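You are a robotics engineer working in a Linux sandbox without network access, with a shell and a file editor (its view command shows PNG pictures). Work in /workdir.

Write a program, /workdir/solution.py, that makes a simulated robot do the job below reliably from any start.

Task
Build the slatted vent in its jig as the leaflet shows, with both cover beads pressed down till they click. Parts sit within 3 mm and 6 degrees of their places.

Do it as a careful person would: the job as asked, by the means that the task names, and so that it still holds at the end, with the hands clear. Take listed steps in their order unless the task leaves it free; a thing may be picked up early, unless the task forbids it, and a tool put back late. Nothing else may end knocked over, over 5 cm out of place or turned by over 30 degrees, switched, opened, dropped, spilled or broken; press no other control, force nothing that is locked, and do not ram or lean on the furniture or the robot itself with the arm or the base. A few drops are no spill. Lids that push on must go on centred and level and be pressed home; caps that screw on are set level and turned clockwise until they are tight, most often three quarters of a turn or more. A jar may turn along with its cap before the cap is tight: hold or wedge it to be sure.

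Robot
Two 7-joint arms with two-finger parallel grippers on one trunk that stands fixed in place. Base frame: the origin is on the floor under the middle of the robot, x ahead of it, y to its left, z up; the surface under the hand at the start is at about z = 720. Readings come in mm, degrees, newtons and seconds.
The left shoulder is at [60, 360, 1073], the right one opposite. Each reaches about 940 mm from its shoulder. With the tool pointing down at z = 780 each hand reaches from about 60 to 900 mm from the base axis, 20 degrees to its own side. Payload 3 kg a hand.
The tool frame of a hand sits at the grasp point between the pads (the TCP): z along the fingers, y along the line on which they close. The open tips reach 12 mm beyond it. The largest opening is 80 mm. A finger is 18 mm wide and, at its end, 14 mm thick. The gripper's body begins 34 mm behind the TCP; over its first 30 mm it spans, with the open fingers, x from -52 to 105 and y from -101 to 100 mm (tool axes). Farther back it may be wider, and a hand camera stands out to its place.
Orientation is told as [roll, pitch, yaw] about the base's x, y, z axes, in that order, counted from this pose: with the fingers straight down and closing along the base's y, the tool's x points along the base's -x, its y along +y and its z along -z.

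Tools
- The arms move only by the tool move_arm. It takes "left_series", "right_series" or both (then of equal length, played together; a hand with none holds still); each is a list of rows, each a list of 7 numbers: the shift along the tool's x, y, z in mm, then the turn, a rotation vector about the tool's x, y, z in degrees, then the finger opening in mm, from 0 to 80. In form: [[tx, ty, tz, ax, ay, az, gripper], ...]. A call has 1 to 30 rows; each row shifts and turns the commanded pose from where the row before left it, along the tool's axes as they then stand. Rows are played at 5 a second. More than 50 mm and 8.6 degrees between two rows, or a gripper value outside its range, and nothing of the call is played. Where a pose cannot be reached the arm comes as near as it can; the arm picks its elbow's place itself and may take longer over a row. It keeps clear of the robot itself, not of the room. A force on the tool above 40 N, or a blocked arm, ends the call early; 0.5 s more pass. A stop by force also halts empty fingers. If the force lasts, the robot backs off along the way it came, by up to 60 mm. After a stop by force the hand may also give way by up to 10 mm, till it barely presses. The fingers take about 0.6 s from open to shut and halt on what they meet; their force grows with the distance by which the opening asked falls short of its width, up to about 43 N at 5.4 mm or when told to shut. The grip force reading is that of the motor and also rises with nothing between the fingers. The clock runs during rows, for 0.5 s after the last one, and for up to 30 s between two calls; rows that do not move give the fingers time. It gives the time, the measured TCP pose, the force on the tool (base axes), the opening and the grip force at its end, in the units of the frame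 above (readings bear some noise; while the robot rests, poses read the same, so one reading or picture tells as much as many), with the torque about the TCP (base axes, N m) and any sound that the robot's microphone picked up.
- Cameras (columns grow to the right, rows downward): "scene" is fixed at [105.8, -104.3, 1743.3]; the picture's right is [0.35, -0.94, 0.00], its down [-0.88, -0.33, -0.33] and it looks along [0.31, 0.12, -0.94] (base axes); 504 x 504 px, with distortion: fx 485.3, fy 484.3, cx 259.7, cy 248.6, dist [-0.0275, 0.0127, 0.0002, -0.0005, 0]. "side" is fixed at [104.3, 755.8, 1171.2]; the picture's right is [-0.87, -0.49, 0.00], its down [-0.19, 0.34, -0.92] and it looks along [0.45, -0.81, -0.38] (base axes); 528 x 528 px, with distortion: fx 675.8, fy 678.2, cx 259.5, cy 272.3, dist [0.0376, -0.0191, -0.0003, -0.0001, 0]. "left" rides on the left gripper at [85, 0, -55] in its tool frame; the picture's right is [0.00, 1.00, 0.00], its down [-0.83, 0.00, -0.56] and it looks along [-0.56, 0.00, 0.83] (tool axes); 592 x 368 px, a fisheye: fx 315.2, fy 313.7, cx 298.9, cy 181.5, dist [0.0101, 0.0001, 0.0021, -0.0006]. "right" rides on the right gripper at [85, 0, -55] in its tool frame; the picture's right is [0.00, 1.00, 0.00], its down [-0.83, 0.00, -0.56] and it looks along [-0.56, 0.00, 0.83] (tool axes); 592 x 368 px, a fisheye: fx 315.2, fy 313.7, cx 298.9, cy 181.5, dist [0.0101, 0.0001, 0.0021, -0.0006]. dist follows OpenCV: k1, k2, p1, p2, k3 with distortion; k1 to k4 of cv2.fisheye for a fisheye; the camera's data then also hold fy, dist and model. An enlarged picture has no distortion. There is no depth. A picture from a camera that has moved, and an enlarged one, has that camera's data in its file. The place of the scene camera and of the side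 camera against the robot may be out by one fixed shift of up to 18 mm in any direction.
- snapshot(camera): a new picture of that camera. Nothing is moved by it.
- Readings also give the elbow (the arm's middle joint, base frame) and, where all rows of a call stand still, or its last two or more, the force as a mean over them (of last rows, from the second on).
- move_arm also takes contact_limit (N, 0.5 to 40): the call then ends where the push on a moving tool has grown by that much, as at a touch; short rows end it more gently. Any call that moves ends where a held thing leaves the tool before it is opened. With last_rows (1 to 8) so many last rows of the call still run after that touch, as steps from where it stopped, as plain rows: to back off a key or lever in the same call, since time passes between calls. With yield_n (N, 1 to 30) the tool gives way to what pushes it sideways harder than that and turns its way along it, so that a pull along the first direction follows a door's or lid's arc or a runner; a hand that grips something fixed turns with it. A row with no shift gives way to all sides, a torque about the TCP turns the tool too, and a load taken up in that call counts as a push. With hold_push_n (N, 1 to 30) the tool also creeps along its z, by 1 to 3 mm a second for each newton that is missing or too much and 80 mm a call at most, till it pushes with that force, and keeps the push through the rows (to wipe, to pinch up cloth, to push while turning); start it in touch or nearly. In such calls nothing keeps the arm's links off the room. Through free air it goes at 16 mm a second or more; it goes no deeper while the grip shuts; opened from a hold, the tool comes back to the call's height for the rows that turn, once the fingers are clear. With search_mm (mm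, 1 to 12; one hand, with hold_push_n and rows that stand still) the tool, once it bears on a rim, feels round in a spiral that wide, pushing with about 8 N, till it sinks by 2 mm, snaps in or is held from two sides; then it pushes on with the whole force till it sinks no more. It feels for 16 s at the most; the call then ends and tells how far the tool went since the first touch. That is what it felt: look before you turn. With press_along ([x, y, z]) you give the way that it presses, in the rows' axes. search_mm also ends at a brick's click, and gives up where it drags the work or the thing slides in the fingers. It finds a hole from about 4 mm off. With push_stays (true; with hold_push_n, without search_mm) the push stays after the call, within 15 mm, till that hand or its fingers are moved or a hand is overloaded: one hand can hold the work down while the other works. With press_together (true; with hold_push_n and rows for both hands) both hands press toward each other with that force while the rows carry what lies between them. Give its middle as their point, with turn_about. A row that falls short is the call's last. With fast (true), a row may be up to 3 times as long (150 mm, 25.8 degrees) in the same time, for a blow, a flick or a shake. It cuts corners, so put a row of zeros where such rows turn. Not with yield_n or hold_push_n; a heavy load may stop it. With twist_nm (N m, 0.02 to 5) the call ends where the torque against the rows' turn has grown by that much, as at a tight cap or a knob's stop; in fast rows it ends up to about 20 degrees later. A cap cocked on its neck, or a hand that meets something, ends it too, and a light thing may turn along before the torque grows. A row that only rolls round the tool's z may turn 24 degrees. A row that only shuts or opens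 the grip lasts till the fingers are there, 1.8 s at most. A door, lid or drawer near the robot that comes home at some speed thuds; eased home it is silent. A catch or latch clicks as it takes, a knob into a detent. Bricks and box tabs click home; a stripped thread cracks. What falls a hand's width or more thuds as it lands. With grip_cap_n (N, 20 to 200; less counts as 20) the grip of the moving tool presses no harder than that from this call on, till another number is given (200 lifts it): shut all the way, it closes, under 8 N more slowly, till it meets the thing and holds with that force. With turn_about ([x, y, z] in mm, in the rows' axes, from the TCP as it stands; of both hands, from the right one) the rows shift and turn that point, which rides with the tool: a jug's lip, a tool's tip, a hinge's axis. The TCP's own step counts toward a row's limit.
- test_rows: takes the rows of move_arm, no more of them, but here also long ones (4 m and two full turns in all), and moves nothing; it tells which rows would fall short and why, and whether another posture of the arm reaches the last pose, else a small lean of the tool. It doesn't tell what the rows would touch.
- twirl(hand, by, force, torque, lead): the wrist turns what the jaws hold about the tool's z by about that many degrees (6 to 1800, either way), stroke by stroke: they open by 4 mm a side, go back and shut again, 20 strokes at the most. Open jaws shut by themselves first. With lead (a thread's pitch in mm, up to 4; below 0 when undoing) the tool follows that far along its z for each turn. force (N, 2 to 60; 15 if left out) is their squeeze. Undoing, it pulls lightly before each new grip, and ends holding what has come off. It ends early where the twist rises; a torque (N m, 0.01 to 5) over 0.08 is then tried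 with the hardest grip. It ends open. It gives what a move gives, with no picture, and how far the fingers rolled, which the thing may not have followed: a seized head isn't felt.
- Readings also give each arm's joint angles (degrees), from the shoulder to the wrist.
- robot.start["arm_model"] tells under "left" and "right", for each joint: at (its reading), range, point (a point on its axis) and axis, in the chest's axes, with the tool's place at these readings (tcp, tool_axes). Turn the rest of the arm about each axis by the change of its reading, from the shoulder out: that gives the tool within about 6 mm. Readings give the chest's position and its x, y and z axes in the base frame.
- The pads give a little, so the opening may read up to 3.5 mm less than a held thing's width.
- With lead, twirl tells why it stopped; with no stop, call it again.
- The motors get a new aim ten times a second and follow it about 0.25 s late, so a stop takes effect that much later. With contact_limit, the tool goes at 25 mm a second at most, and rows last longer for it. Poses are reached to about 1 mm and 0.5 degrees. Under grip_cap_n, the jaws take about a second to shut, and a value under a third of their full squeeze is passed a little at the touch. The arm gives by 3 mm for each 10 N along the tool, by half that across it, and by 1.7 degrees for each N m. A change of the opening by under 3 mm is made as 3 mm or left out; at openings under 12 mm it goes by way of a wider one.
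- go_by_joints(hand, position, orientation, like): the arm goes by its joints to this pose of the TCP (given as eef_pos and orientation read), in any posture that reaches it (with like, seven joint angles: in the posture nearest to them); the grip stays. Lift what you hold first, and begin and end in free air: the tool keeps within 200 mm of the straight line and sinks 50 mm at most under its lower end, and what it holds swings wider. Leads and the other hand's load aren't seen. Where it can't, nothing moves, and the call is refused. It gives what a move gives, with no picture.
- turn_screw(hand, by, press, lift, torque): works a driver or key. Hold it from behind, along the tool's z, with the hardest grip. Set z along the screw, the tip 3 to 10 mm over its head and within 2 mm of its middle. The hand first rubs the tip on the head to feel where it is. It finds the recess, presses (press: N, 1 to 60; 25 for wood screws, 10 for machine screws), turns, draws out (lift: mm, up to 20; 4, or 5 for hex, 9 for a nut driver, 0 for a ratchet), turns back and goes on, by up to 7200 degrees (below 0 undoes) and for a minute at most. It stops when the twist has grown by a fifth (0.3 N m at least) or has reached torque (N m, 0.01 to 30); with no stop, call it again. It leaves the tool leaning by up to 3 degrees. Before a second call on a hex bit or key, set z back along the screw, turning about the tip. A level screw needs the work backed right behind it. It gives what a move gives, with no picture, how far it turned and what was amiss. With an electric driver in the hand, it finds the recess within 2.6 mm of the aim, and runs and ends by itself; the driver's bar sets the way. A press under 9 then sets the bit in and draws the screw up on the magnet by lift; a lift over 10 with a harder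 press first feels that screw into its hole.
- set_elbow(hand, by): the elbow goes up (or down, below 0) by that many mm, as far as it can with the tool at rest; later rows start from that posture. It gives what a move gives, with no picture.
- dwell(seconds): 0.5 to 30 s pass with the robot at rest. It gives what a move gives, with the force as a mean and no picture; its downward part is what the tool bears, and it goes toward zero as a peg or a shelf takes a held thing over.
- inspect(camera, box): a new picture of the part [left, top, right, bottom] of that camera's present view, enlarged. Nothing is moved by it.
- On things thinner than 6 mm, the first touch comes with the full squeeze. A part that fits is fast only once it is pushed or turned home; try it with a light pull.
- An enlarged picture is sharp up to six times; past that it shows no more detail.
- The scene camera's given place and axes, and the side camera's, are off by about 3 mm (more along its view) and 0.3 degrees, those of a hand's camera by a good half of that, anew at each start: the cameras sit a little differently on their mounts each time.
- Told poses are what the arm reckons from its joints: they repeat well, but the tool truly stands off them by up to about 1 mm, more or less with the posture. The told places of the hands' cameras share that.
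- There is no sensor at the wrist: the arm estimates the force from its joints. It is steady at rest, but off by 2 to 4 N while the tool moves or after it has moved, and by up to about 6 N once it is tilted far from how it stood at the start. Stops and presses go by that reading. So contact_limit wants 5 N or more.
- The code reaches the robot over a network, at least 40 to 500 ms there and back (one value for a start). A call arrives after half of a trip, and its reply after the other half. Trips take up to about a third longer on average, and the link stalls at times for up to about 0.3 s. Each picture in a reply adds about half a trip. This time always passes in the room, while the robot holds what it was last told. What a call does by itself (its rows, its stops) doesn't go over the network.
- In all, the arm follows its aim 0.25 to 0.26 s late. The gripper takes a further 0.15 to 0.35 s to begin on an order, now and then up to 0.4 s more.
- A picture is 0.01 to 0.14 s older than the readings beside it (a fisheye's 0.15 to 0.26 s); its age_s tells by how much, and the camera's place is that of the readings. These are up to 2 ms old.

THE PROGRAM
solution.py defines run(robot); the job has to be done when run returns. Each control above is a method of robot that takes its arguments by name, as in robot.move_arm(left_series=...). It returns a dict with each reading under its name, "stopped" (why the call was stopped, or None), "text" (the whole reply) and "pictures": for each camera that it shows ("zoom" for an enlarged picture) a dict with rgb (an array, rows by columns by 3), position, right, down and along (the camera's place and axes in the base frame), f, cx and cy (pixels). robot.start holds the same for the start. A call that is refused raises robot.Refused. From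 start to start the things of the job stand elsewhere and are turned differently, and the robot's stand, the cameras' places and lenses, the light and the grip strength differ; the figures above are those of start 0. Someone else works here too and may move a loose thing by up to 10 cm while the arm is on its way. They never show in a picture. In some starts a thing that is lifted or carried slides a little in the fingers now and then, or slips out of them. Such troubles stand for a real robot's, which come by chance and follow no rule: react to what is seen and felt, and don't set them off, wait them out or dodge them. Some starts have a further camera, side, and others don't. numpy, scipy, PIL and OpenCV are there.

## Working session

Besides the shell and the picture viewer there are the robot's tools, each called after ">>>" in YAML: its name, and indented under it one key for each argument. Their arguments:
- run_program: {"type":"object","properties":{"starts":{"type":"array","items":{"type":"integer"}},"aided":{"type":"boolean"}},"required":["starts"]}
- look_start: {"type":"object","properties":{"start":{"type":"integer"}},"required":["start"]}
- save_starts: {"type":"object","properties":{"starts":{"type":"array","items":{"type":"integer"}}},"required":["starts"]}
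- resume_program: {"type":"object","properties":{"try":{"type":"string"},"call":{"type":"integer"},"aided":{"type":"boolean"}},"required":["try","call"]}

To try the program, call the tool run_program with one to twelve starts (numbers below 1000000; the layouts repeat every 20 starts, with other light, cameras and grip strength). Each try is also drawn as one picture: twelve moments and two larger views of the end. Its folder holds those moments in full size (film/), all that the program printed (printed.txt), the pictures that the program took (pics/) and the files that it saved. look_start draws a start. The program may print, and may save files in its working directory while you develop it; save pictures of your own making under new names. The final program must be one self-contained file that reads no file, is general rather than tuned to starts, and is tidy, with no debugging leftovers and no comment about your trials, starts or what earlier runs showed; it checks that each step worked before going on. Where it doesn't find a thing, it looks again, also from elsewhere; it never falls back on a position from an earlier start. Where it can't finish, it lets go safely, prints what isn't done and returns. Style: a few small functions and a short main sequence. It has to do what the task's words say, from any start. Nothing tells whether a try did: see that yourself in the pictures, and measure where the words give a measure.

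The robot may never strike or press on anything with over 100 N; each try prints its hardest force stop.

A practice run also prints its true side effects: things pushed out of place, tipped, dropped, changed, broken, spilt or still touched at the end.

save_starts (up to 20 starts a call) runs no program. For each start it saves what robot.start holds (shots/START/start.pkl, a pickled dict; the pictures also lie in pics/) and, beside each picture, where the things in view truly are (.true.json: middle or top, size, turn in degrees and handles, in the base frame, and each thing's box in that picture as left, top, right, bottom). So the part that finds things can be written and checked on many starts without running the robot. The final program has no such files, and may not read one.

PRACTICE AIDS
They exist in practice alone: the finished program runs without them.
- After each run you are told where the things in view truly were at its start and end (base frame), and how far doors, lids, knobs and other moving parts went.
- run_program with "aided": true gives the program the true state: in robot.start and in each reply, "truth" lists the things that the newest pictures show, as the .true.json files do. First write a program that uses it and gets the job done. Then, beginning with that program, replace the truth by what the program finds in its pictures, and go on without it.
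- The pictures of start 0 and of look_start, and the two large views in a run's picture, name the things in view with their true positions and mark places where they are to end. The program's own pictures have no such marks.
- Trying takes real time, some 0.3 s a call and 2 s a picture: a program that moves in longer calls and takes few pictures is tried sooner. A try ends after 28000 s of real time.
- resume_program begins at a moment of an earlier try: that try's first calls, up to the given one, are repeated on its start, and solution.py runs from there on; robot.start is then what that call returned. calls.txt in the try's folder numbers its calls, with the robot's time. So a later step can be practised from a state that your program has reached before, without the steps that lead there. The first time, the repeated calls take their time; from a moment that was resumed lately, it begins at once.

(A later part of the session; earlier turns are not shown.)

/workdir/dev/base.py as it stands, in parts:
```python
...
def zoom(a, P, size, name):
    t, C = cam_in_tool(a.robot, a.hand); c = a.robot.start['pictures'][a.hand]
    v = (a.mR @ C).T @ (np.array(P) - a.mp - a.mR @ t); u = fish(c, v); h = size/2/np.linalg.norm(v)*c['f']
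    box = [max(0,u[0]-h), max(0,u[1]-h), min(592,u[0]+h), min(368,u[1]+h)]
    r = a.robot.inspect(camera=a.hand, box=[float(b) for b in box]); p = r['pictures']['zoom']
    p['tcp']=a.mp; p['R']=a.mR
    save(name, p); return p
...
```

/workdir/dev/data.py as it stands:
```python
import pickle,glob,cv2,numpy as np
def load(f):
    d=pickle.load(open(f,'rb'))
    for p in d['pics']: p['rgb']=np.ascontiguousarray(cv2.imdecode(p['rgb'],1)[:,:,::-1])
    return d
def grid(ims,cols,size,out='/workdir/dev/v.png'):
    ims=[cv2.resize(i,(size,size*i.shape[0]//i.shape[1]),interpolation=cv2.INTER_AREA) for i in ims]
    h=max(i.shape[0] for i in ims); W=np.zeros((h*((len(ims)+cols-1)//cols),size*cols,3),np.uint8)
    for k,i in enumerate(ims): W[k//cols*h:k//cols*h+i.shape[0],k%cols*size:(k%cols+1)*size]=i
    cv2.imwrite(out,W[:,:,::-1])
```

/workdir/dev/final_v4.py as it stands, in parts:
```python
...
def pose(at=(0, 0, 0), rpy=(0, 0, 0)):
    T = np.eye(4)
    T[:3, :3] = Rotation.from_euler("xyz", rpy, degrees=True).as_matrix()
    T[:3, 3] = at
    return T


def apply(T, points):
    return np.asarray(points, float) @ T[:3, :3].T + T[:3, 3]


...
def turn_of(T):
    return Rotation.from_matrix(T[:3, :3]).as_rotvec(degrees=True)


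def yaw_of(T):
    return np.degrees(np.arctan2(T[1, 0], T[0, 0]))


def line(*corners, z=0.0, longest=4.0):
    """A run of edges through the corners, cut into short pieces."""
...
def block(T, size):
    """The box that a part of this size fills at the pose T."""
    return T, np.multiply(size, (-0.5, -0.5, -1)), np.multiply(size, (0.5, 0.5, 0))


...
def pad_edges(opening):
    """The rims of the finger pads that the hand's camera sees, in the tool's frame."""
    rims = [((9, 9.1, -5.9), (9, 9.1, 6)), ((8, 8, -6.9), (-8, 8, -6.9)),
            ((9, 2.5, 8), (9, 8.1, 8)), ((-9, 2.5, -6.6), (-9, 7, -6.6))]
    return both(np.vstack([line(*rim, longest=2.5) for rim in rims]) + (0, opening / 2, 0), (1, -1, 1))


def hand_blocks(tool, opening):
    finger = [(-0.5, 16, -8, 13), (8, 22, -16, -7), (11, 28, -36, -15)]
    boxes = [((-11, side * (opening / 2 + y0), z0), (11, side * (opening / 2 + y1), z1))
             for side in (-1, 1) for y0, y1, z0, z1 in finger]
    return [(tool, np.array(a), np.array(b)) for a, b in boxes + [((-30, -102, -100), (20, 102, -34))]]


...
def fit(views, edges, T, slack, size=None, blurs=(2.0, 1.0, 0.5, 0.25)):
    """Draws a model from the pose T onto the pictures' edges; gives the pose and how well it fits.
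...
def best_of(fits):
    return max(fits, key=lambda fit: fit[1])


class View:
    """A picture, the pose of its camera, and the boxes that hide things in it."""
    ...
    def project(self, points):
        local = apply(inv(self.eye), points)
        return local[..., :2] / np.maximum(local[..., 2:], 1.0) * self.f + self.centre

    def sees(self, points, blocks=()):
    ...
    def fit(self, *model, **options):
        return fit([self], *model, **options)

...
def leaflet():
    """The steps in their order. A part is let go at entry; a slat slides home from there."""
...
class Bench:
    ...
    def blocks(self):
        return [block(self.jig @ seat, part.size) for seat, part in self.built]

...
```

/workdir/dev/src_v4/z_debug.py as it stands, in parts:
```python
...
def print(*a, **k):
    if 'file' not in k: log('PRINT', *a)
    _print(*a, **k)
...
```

```bash
cd /workdir/runs; for s in 310 304 308; do echo == $s; grep inspect 025_start$s/calls.txt | awk '{printf "%s@%s ", $1, int($2)}'; echo; done; cat ../dev/zz.py; cat 025_start310/pics/036_zoom.json | head -c 600
```

```text
== 310
7@11 8@13 12@20 16@25 20@34 26@42 29@47 36@56 40@63 47@77 48@79 52@85 57@91 60@95 65@103 69@109 73@115 77@121 82@127 85@134 92@144 96@151 102@160 106@167 111@173 114@179 118@185 122@192 126@198 130@205 135@211 138@217 144@225 148@231 152@237 156@244 164@253 167@259 175@269 179@276 183@281 187@288 192@294 195@301 201@308 205@315 209@321 213@328 218@334 221@340 225@346 229@353 233@359 237@366 242@372 245@378 252@387 256@393 260@399 264@405 268@411 273@428 275@431 281@441 285@448 291@455 294@461 298@466 308@487 312@493 316@500 321@506 324@512 329@518 339@539 
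== 304
7@10 8@12 12@20 16@25 20@34 26@42 29@47 33@53 37@59 44@71 45@73 49@79 57@90 61@95 65@102 70@118 74@125 78@131 83@137 86@142 91@150 95@157 99@162 103@169 110@177 113@184 116@189 120@196 126@205 130@212 135@219 138@225 142@231 146@238 150@244 154@252 159@258 162@264 166@270 170@276 174@283 178@291 183@297 186@303 191@310 195@317 199@322 203@330 208@336 211@343 217@350 221@357 225@365 229@372 235@379 238@386 242@391 246@398 250@405 254@413 260@420 263@426 268@433 272@440 278@450 282@458 287@464 290@471 294@475 304@497 308@503 312@511 317@517 320@524 325@530 335@551 
== 308
7@9 8@10 12@17 16@21 20@30 27@36 30@41 38@49 42@55 49@65 50@67 54@72 59@77 62@81 68@88 72@94 76@98 80@104 85@109 88@115 94@122 98@127 104@137 108@143 113@148 121@158 125@162 129@168 134@181 138@187 142@193 147@198 150@204 154@209 158@215 162@219 166@226 171@230 174@236 179@242 183@248 187@253 191@259 197@265 200@271 204@275 208@281 212@287 216@293 222@299 225@305 229@309 233@315 237@320 241@326 246@331 249@337 254@342 258@348 262@353 266@359 271@364 274@369 280@375 284@381 290@391 294@398 299@403 302@409 305@412 315@431 319@436 323@443 329@449 332@454 339@460 349@479 
import sys,glob,cv2,numpy as np
from data import grid
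d=sys.argv[1]; calls=[l.split() for l in open(d+'/calls.txt') if 'inspect' in l]
zs=sorted(glob.glob(d+'/pics/*_zoom.png')); a,b=map(int,sys.argv[2:4]); ims=[]
for c,z in zip(calls,zs):
    if a<=int(c[0])<=b:
        im=cv2.imread(z)[:,:,::-1].copy(); cv2.putText(im,f'{c[0]} {c[1]}s',(10,40),0,1.3,(255,255,0),3); ims.append(im)
grid(ims,int(sys.argv[4]) if len(sys.argv)>4 else 3,int(sys.argv[5]) if len(sys.argv)>5 else 480)
{"position": [623.9, 176.7, 840.7], "right": [1.0, 0.0042, -0.0027], "down": [0.0049, -0.7941, 0.6077], "along": [0.0004, -0.6077, -0.7942], "f": 386.7, "cx": 301.9, "cy": 290.6, "age_s": 0.243}
```

```bash
cd /workdir/dev; python zz.py ../runs/025_start310 233 275 4 400; cp v.png v2.png; python zz.py ../runs/025_start308 108 142 4 400; cp v.png v3.png;  python zz.py ../runs/025_start304 45 99 4 400
```

```text
(no output)
```

View /workdir/dev/v2.png

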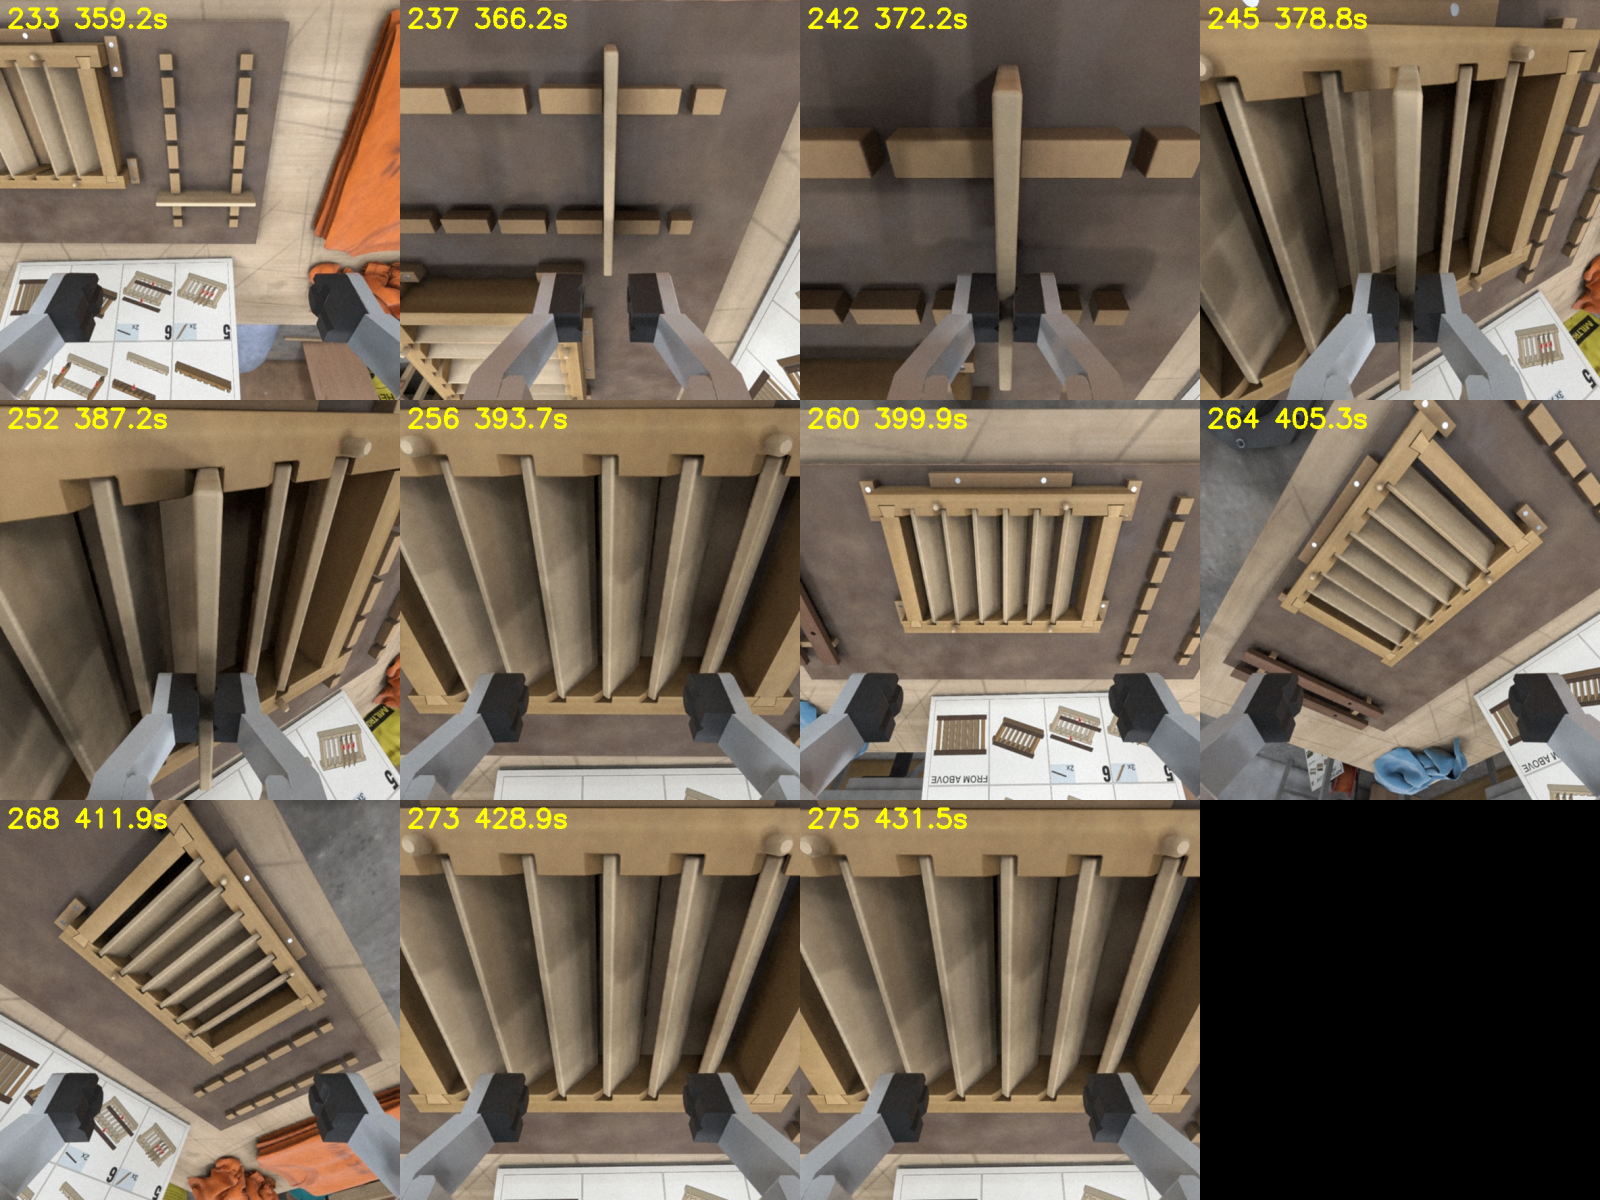

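View /workdir/dev/v3.png

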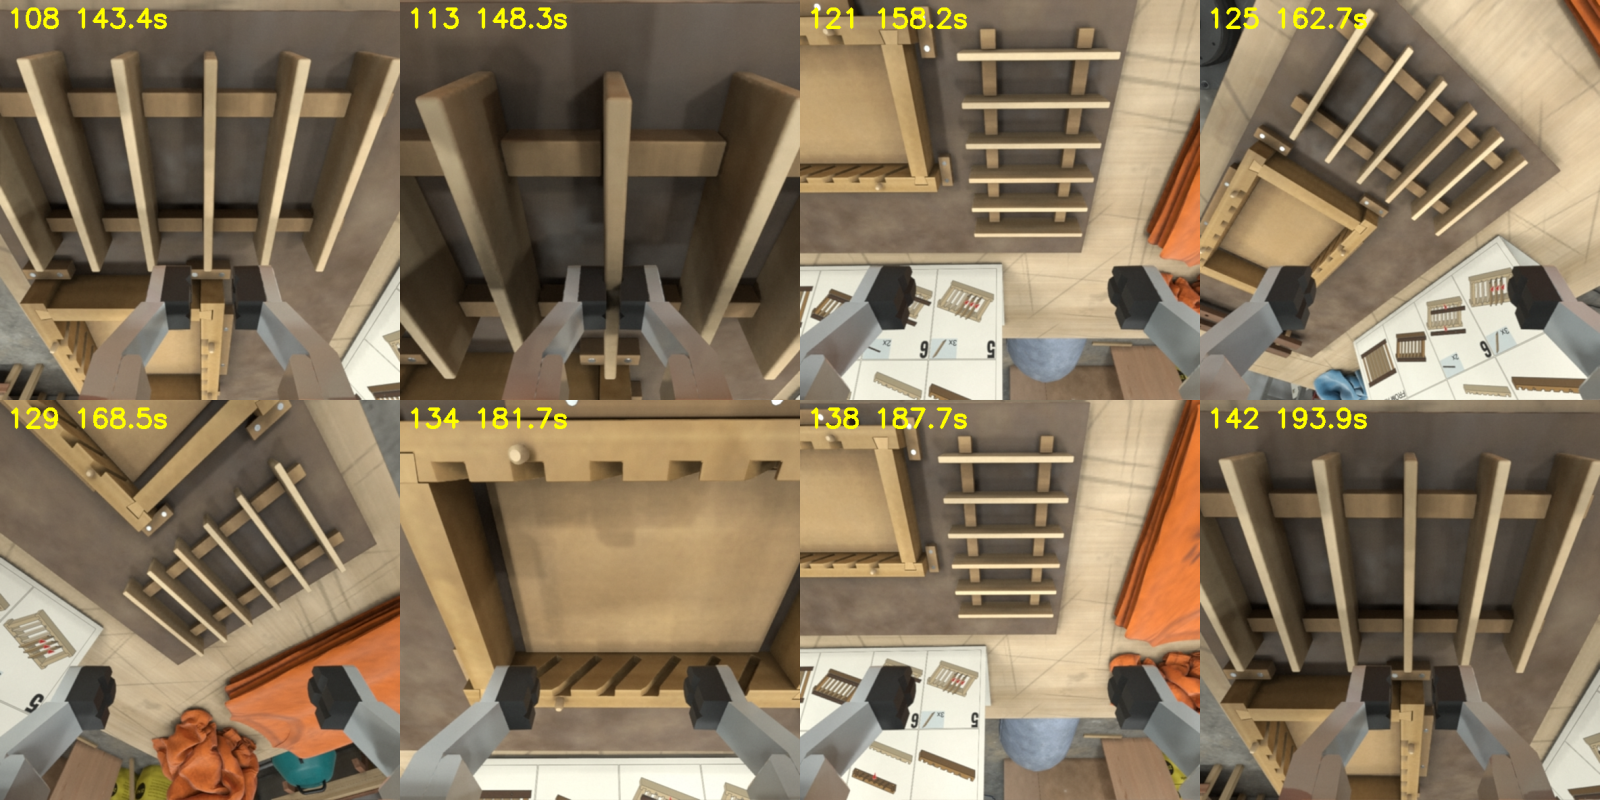

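View /workdir/dev/v.png

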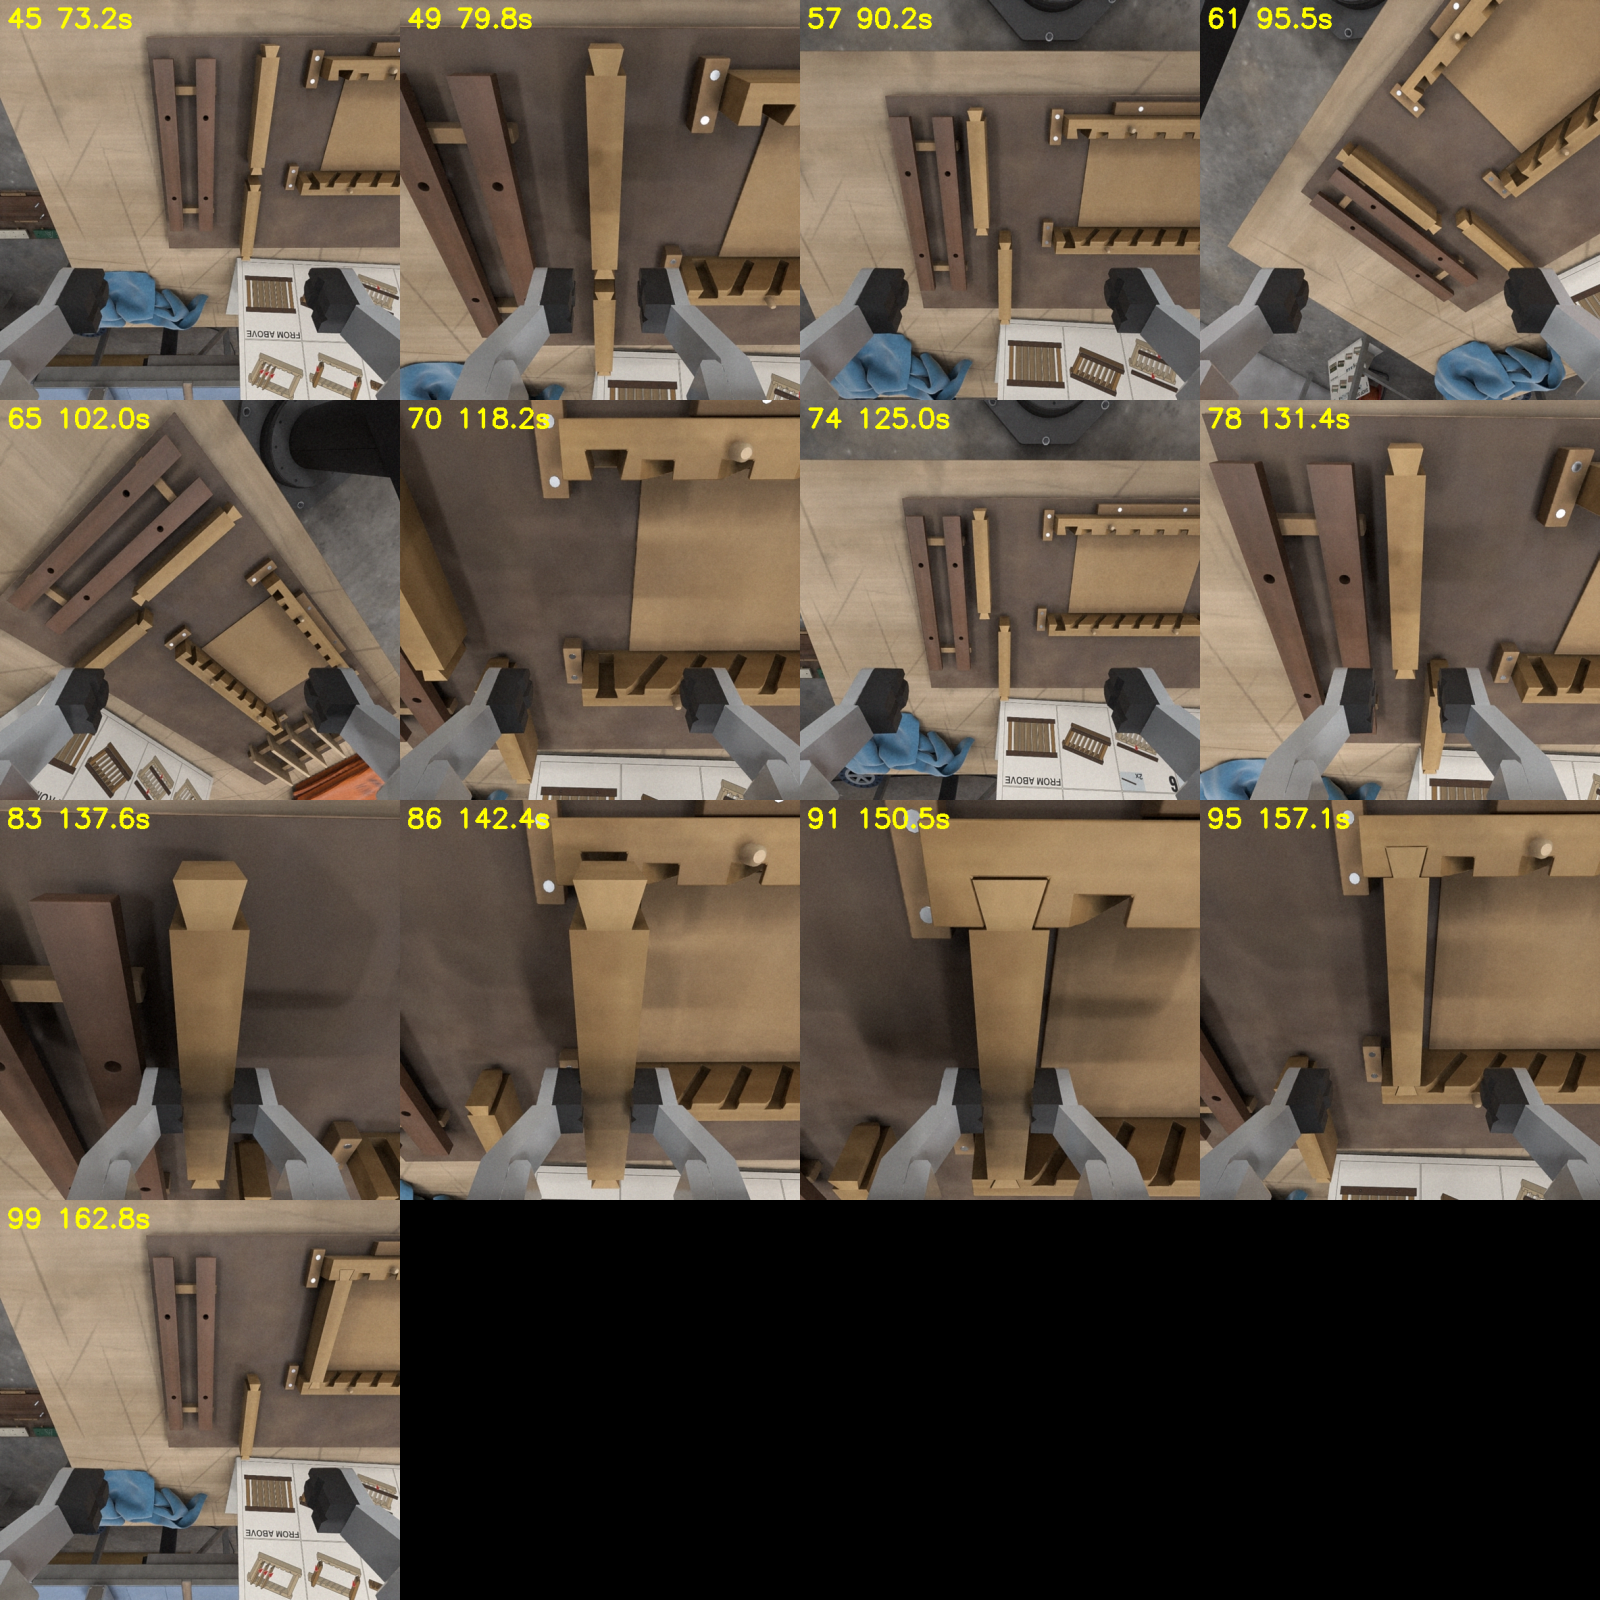

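```bash
cd /workdir/dev; cat > g1.py <<'E'
import sys, json, glob, importlib.util, numpy as np, cv2
spec = importlib.util.spec_from_file_location('S', '/workdir/dev/final_v4.py'); S = importlib.util.module_from_spec(spec); spec.loader.exec_module(S)
from numpy.linalg import inv, norm
from itertools import product
np.set_printoptions(precision=2, suppress=True, linewidth=200)
d = '/workdir/runs/025_start310/'
def pic(n):
    p = json.load(open(d + f'pics/{n:03d}_zoom.json')); p['rgb'] = cv2.imread(d + f'pics/{n:03d}_zoom.png')[:, :, ::-1]
    eye = np.eye(4); eye[:3] = np.transpose([p[k] for k in ('right', 'down', 'along', 'position')]); return p, eye
print(sorted(int(f.split('/')[-1][:3]) for f in glob.glob(d + 'pics/*zoom.png')))
j = json.load(open(d + 'pics/000_left.json')); print({k: v for k, v in j.items()})
E
python g1.py; head -8 ../runs/025_start310/calls.txt; ls ../shots | head -30
```

```text
[8, 9, 15, 20, 25, 32, 36, 45, 50, 59, 60, 65, 71, 75, 81, 86, 91, 96, 102, 105, 114, 118, 125, 130, 136, 139, 144, 149, 153, 158, 163, 167, 173, 178, 182, 187, 195, 199, 207, 212, 216, 220, 226, 229, 236, 240, 244, 249, 254, 257, 262, 266, 270, 275, 280, 283, 291, 295, 299, 304, 308, 314, 316, 322, 327, 333, 336, 340, 351, 355, 359, 365, 368, 373, 384]
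{'position': [443.2, 282.4, 1139.8], 'right': [-0.0003, 1.0, 0.0], 'down': [0.8268, 0.0003, 0.5624], 'along': [0.5624, 0.0002, -0.8268], 'f': 315.2, 'cx': 298.9, 'cy': 181.5, 'fy': 313.7, 'dist': [0.0101, 0.0001, 0.0021, -0.0006], 'model': 'fisheye', 'age_s': 0.223}
1 0.9 s move_arm
2 3.7 s go_by_joints
3 4.7 s move_arm
4 7.2 s go_by_joints
5 9.5 s move_arm
6 11.2 s move_arm
7 11.5 s inspect
8 13.4 s inspect
0
1
10
11
116
118
12
13
14
15
16
17
18
19
2
3
4
5
6
7
8
9
```

```bash
cd /workdir/dev; cat > g1.py <<'E'
import sys, json, glob, importlib.util, numpy as np, cv2
spec = importlib.util.spec_from_file_location('S', sys.argv[1]); S = importlib.util.module_from_spec(spec); spec.loader.exec_module(S)
from numpy.linalg import inv, norm
from itertools import product
np.set_printoptions(precision=2, suppress=True, linewidth=200)
d = '/workdir/runs/025_start310/'
calls = [int(l.split()[0]) for l in open(d + 'calls.txt') if 'inspect' in l]
names = dict(zip(calls, sorted(glob.glob(d + 'pics/*zoom.png'))))
def eye_of(p):
    eye = np.eye(4); eye[:3] = np.transpose([p[k] for k in ('right', 'down', 'along', 'position')]); return eye
e0 = eye_of(json.load(open(d + 'pics/000_left.json')))
M = inv(S.pose(e0[:3, 3] + (85, 0, -55)) @ S.DOWN) @ e0
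def view(c, mount, w, blocks=()):
    p = json.load(open(names[c].replace('png', 'json'))); p['rgb'] = cv2.imread(names[c])[:, :, ::-1]
    tool = eye_of(p) @ inv(M)
    return tool, S.View(p, tool @ mount, [*S.hand_blocks(tool, w), *blocks])
tool, v = view(7, M, 80); v.blocks = []
seen, q = S.best_of(v.fit(S.pad_edges(80), tool @ S.pose(s), (3, 3, 3, .17, .17, .17)) for s in product(range(-6, 7, 3), range(-6, 7, 2), range(-6, 7, 3)))
mount = inv(seen) @ v.eye; print(q)
tool, v = view(12, mount, 80); jig, q = v.fit(S.JIG, S.pose((550, 90, 773)), (3, 3, 3, .1, .1, 1)); print(q, jig[:3, 3], S.yaw_of(jig))
jig = S.pose(jig[:3, 3], (0, 0, S.yaw_of(jig)))
steps = list(S.leaflet())
for c, n in ((130 - 4, 3), (148, 4), (179, 5), (205, 6), (229, 7), (256, 8), (273, 8), (275, 8)):
    built = [(S.NEAR, S.STILE)] + [(s.seat, s.part) for s in steps[:n]]
    st = steps[n]; part = st.part
    tool, v = view(c, mount, 60, [S.block(jig @ s, p.size) for s, p in built] + [S.block(jig @ st.seat, part.size)])
    J, qj = v.fit(S.STILES, jig, (1.5, 1.5, .5, .05, .05, .1)); place = J @ st.seat; v.blocks.pop()
    T, q = v.fit(part.edges, place, (1, .03, 2, .02, .1, .5), part.size); off = inv(place) @ T
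    print(c, 'jig %.2f' % qj, (inv(jig) @ J)[:3, 3], 'q %.2f' % q, off[:3, 3], S.turn_of(off))
    if c in (256, 273):
        im = cv2.resize(cv2.imread(names[c]), None, fx=1.5, fy=1.5)
        for e, col in ((S.apply(T, part.edges), (0, 255, 0)), (S.apply(J, S.STILES), (255, 0, 0))):
            s = v.sees(e.mean(1), [S.block(T, part.size)])
            for a, b in v.project(e[s]) * 1.5 + .25: cv2.line(im, tuple(np.rint(a * 16).astype(int)), tuple(np.rint(b * 16).astype(int)), col, 1, cv2.LINE_AA, 4)
        cv2.imwrite(f'g{c}.png', im)
cv2.imwrite('v.png', np.hstack([cv2.imread('g256.png'), cv2.imread('g273.png')]))
E
OMP_NUM_THREADS=1 python g1.py final_v4.py
```

```text
0.87678137045469
0.824074853696279 [550.58  90.   773.44] -0.014200469707698695
126 jig 0.80 [-0.55  0.4   0.66] q 0.00 [0. 0. 0.] [0. 0. 0.]
148 jig 0.67 [0.41 0.94 0.69] q 0.74 [ 0.01  0.   -0.23] [-0.   -0.01 -0.18]
179 jig 0.64 [0.21 0.81 0.45] q 0.49 [0.77 0.   0.89] [-0.    0.02  0.99]
205 jig 0.77 [0.04 0.5  0.69] q 0.75 [ 0.    0.   -0.38] [-0.   -0.01 -0.08]
229 jig 0.79 [-0.07  0.33  0.64] q 0.74 [-0.    0.   -0.37] [-0. -0.  0.]
256 jig 0.74 [0.37 0.47 1.07] q 0.51 [-0.01  0.    0.53] [-0.    0.03  0.96]
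273 jig 0.73 [0.15 0.41 0.7 ] q 0.73 [-0.01  0.   -0.28] [-0.   -0.   -0.07]
275 jig 0.76 [0.02 0.46 0.72] q 0.72 [-0.    0.   -0.31] [-0.   -0.   -0.03]
```

View /workdir/dev/v.png

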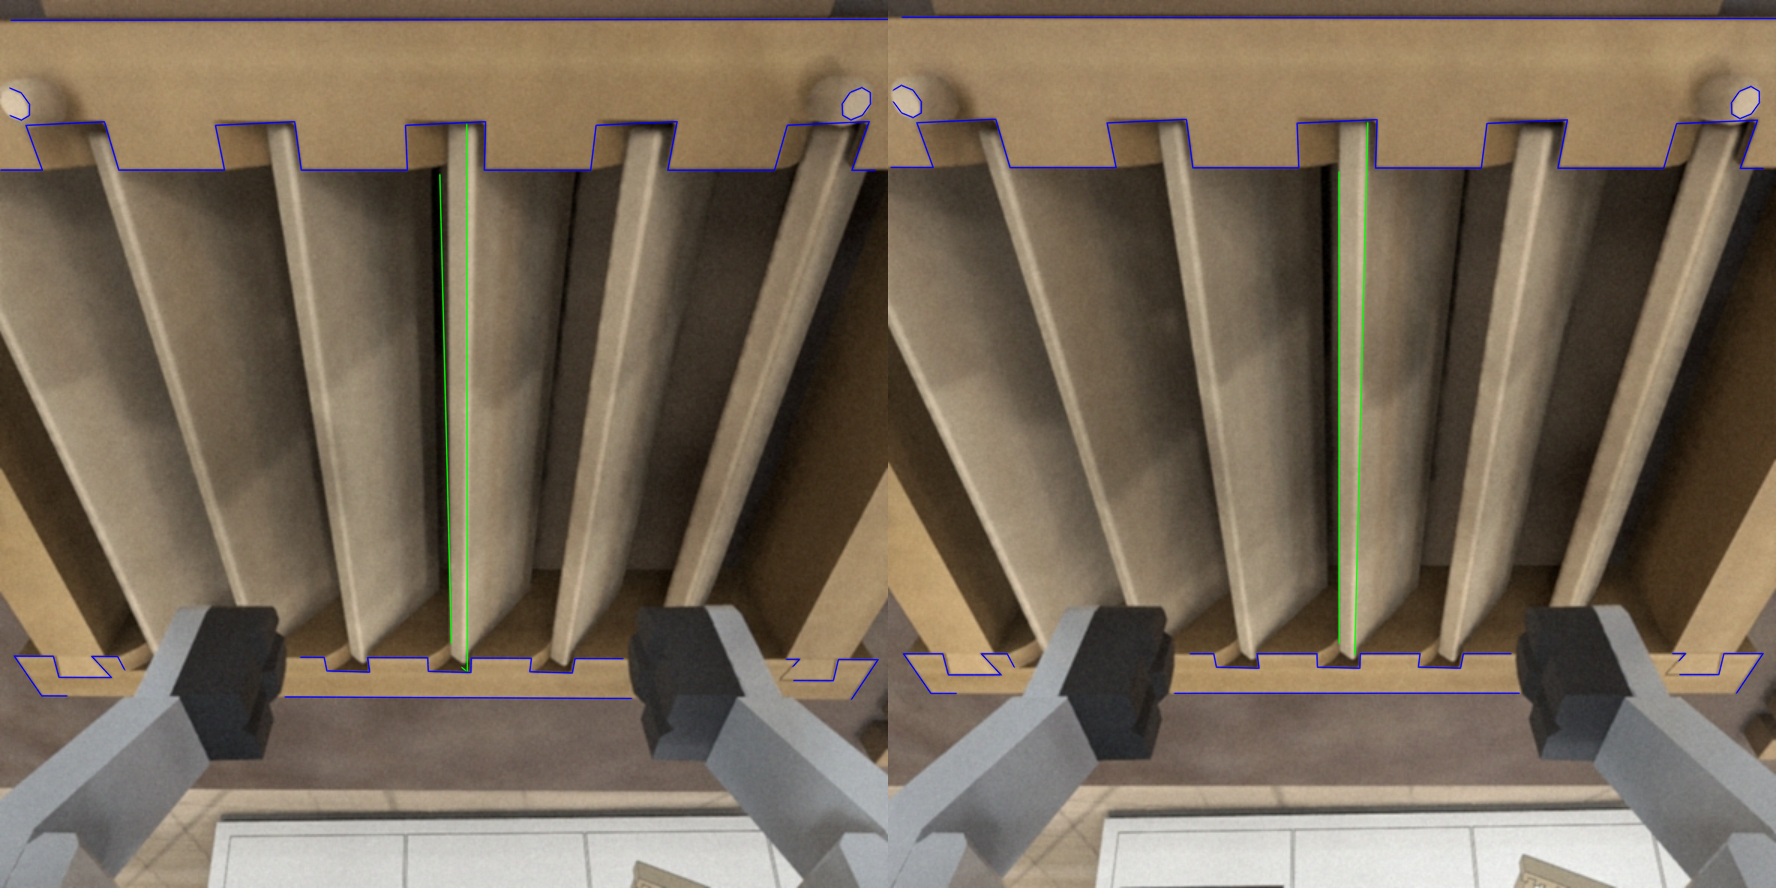

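```bash
cd /workdir/dev; ls ../runs/*/v*_is_seated.pkl | wc -l; ls ../runs/*/v*_is_seated.pkl | cut -d/ -f3 | cut -d_ -f1 | uniq -c; cat > g2.py <<'E'
import sys, glob, pickle, re, importlib.util, numpy as np, cv2
spec = importlib.util.spec_from_file_location('S', '/workdir/dev/final_v4.py'); S = importlib.util.module_from_spec(spec); spec.loader.exec_module(S)
from numpy.linalg import inv, norm
from multiprocessing import Pool
steps = list(S.leaflet())
def one(f):
    d = pickle.load(open(f, 'rb')); p = dict(d['pics'][0]); p['rgb'] = cv2.imdecode(p['rgb'], 1)[:, :, ::-1]
    if 'built' not in d: return None
    n = len(d['built']) - 1; st = steps[n]; part = st.part; jig = d['jig']
    v = S.View(p, d['eye'], list(d['blocks']))
    if len(v.blocks) == 7 + n + 1: v.blocks.append(S.block(jig @ st.seat, part.size))
    J, qj = v.fit(S.STILES, jig, (1.5, 1.5, .5, .05, .05, .1))
    if not (n > 0 and qj > .45): J = jig
    place = J @ st.seat; v.blocks.pop(); out = []
    for blurs in ((2, 1, .5, .25), (0.5, .25), (1, .5, .25)):
        T, q = v.fit(part.edges, place, (1, .03 if part is S.SLAT else 1, 2, .02, .1, .5), part.size, blurs); off = inv(place) @ T
        out.append((q, norm(off[:3, 3]), norm(S.turn_of(off))))
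    filled = None
    if d['truth']:
        c = S.apply(jig @ st.seat, (0, 0, -part.size[2] / 2 + 4 * (part is S.STILE)))
        filled = min([norm(np.array(t['centre']) - c) for t in d['truth'] if part.name.split()[-1] in t['name']] or [99])
    return f, part.name, filled, out
if __name__ == '__main__':
    with Pool(2) as P: R = [r for r in P.map(one, sorted(glob.glob('/workdir/runs/*/v*_is_seated.pkl'))) if r]
    pickle.dump(R, open('g2.pkl', 'wb')); print(len(R))
E
OMP_NUM_THREADS=1 timeout 560 python g2.py
```

```text
453
     15 010
     71 012
     79 013
     24 014
     97 018
      1 021
     69 022
     93 023
      4 024
453
```

```bash
cd /workdir/dev; cat > g3.py <<'E'
import pickle, numpy as np
np.set_printoptions(precision=2, suppress=True, linewidth=200)
R = pickle.load(open('g2.pkl', 'rb'))
for name in ('far stile', 'rail', 'slat', 'cover bead'):
    for lab, sel in (('filled', lambda f: f is not None and f < 3.5), ('empty', lambda f: f is not None and f >= 3.5), ('unknown', lambda f: f is None)):
        rs = [r for r in R if r[1] == name and sel(r[2])]
        if not rs: continue
        q = np.array([[o[0] for o in r[3]] for r in rs]); best = q[:, :2].max(1)
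        f = (lambda a: np.sort(a)[:5]) if lab != 'empty' else (lambda a: np.sort(a)[::-1][:5])
        print(name, lab, len(rs), 'coarse', f(q[:, 0]), 'fine', f(q[:, 1]), 'mid', f(q[:, 2]), 'best', f(best))
for r in R:
    if r[2] is not None and 3.5 <= r[2] < 25: print(r[0][14:], r[1], round(r[2], 1), np.array(r[3]).ravel())
E
python g3.py
```

```text
far stile filled 51 coarse [0.34 0.76 0.77 0.78 0.79] fine [0.31 0.32 0.33 0.36 0.38] mid [0.34 0.76 0.77 0.78 0.79] best [0.34 0.76 0.77 0.78 0.79]
far stile empty 3 coarse [0.25 0.2  0.18] fine [0.21 0.2  0.18] mid [0.25 0.21 0.17] best [0.25 0.2  0.2 ]
rail filled 102 coarse [0.79 0.8  0.8  0.81 0.81] fine [0.72 0.74 0.77 0.77 0.79] mid [0.79 0.8  0.81 0.81 0.81] best [0.79 0.8  0.8  0.81 0.82]
rail empty 14 coarse [0.42 0.42 0.41 0.4  0.39] fine [0.4  0.39 0.38 0.38 0.38] mid [0.43 0.41 0.39 0.39 0.39] best [0.42 0.42 0.41 0.4  0.39]
slat filled 211 coarse [0.55 0.58 0.59 0.6  0.61] fine [0.62 0.64 0.64 0.65 0.66] mid [0.59 0.59 0.61 0.62 0.63] best [0.62 0.64 0.64 0.65 0.66]
slat empty 10 coarse [0.44 0.39 0.39 0.36 0.34] fine [0.38 0.34 0.33 0.32 0.32] mid [0.44 0.39 0.38 0.37 0.34] best [0.44 0.39 0.39 0.36 0.34]
cover bead filled 59 coarse [0.68 0.68 0.69 0.71 0.71] fine [0.22 0.23 0.32 0.32 0.35] mid [0.53 0.68 0.68 0.69 0.71] best [0.68 0.68 0.69 0.71 0.71]
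cover bead empty 3 coarse [0.43 0.37 0.32] fine [0.5  0.41 0.38] mid [0.48 0.39 0.36] best [0.5  0.41 0.38]
010_start19/v046_is_seated.pkl slat 17.1 [0.32 1.56 0.16 0.31 0.82 0.02 0.34 1.56 0.62]
```

```bash
cd /workdir/dev; cat >> g3.py <<'E'
for r in R:
    if r[1] == 'far stile' and r[3][0][0] < .6:
        print(r[0], r[2], np.array(r[3]).ravel()); d = pickle.load(open(r[0], 'rb')); print([t for t in d['truth'] if 'far' in t['name']])
E
python g3.py | tail -8 | cut -c1-400
```

```text
/workdir/runs/014_start18/v009_is_seated.pkl 2.7869845160737428 [0.34 1.79 0.9  0.33 1.38 0.19 0.34 1.34 0.56]
[{'name': 'far vent stile', 'centre': [527.0, 140.0, 760.0], 'size': [250.0, 20.0, 44.0], 'yaw': -90.0, 'tilt': 9, 'foot_top_z': [737.0, 784.0]}]
/workdir/runs/023_start200/v010_is_seated.pkl 150.4866473578286 [0.2  3.19 0.22 0.18 1.31 0.22 0.21 3.11 0.24]
[{'name': 'far vent stile', 'centre': [622.0, 176.0, 759.0], 'size': [250.0, 20.0, 44.0], 'yaw': -88.0, 'tilt': 0, 'foot_top_z': [737.0, 781.0]}]
/workdir/runs/023_start202/v010_is_seated.pkl 151.13826316579784 [0.18 2.83 0.97 0.2  1.83 0.06 0.17 3.15 0.93]
[{'name': 'far vent stile', 'centre': [665.0, 157.0, 759.0], 'size': [250.0, 20.0, 44.0], 'yaw': 90.0, 'tilt': 0, 'foot_top_z': [737.0, 781.0]}]
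/workdir/runs/023_start218/v010_is_seated.pkl 83.93182258477067 [0.25 1.99 0.93 0.21 0.92 0.57 0.25 2.06 0.91]
[{'name': 'far vent stile', 'centre': [610.0, 138.0, 759.0], 'size': [250.0, 20.0, 44.0], 'yaw': -90.0, 'tilt': 0, 'foot_top_z': [737.0, 781.0]}]
```

```bash
cd /workdir/dev; sed -e 's/for blurs in ((2, 1, .5, .25), (0.5, .25), (1, .5, .25)):/if part is not S.SLAT: return None\n    for blurs, yaw in (((2, 1, .5, .25), .05), ((0.5, .25), .5), ((1, .5, .25), .1)):/; s/2, .02, .1, .5), part.size, blurs/2, .02, .1, yaw), part.size, blurs/' -e "s/g2.pkl/g4.pkl/" g2.py > g4.py; OMP_NUM_THREADS=1 python g4.py; sed 's/g2.pkl/g4.pkl/' g3.py > g5.py; python g5.py | head -3; for y in .05 .1; do sed "s/(1, .03, 2, .02, .1, .5)/(1, .03, 2, .02, .1, $y)/" g1.py > g6.py; OMP_NUM_THREADS=1 python g6.py final_v4.py | tail -7; done
```

```text
221
slat filled 211 coarse [0.62 0.64 0.64 0.65 0.66] fine [0.62 0.64 0.64 0.65 0.66] mid [0.62 0.64 0.64 0.65 0.66] best [0.62 0.64 0.64 0.65 0.66]
slat empty 10 coarse [0.45 0.39 0.39 0.33 0.32] fine [0.38 0.34 0.33 0.32 0.32] mid [0.45 0.39 0.38 0.34 0.32] best [0.45 0.39 0.39 0.34 0.33]
010_start19/v046_is_seated.pkl slat 17.1 [0.32 1.61 0.07 0.31 0.82 0.02 0.3  1.14 0.  ]
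148 jig 0.67 [0.41 0.94 0.69] q 0.74 [ 0.    0.   -0.24] [-0.   -0.11 -0.03]
179 jig 0.64 [0.21 0.81 0.45] q 0.69 [-0.    0.   -0.03] [-0.   -0.04 -0.01]
205 jig 0.77 [0.04 0.5  0.69] q 0.75 [ 0.    0.   -0.39] [-0.   -0.05 -0.01]
229 jig 0.79 [-0.07  0.33  0.64] q 0.74 [-0.    0.   -0.37] [-0. -0.  0.]
256 jig 0.74 [0.37 0.47 1.07] q 0.72 [-0.    0.   -0.31] [-0.   -0.04 -0.01]
273 jig 0.73 [0.15 0.41 0.7 ] q 0.73 [ 0.    0.   -0.29] [-0.   -0.05 -0.01]
275 jig 0.76 [0.02 0.46 0.72] q 0.72 [ 0.    0.   -0.31] [-0.   -0.02 -0.01]
148 jig 0.67 [0.41 0.94 0.69] q 0.74 [ 0.    0.   -0.23] [-0.   -0.08 -0.09]
179 jig 0.64 [0.21 0.81 0.45] q 0.69 [-0.    0.   -0.03] [-0.   -0.02 -0.03]
205 jig 0.77 [0.04 0.5  0.69] q 0.75 [ 0.    0.   -0.39] [-0.   -0.03 -0.04]
229 jig 0.79 [-0.07  0.33  0.64] q 0.74 [-0.    0.   -0.37] [-0. -0.  0.]
256 jig 0.74 [0.37 0.47 1.07] q 0.73 [-0.    0.   -0.31] [-0.   -0.02 -0.03]
273 jig 0.73 [0.15 0.41 0.7 ] q 0.73 [ 0.    0.   -0.28] [-0.   -0.03 -0.04]
275 jig 0.76 [0.02 0.46 0.72] q 0.72 [ 0.    0.   -0.31] [-0.   -0.01 -0.01]
```

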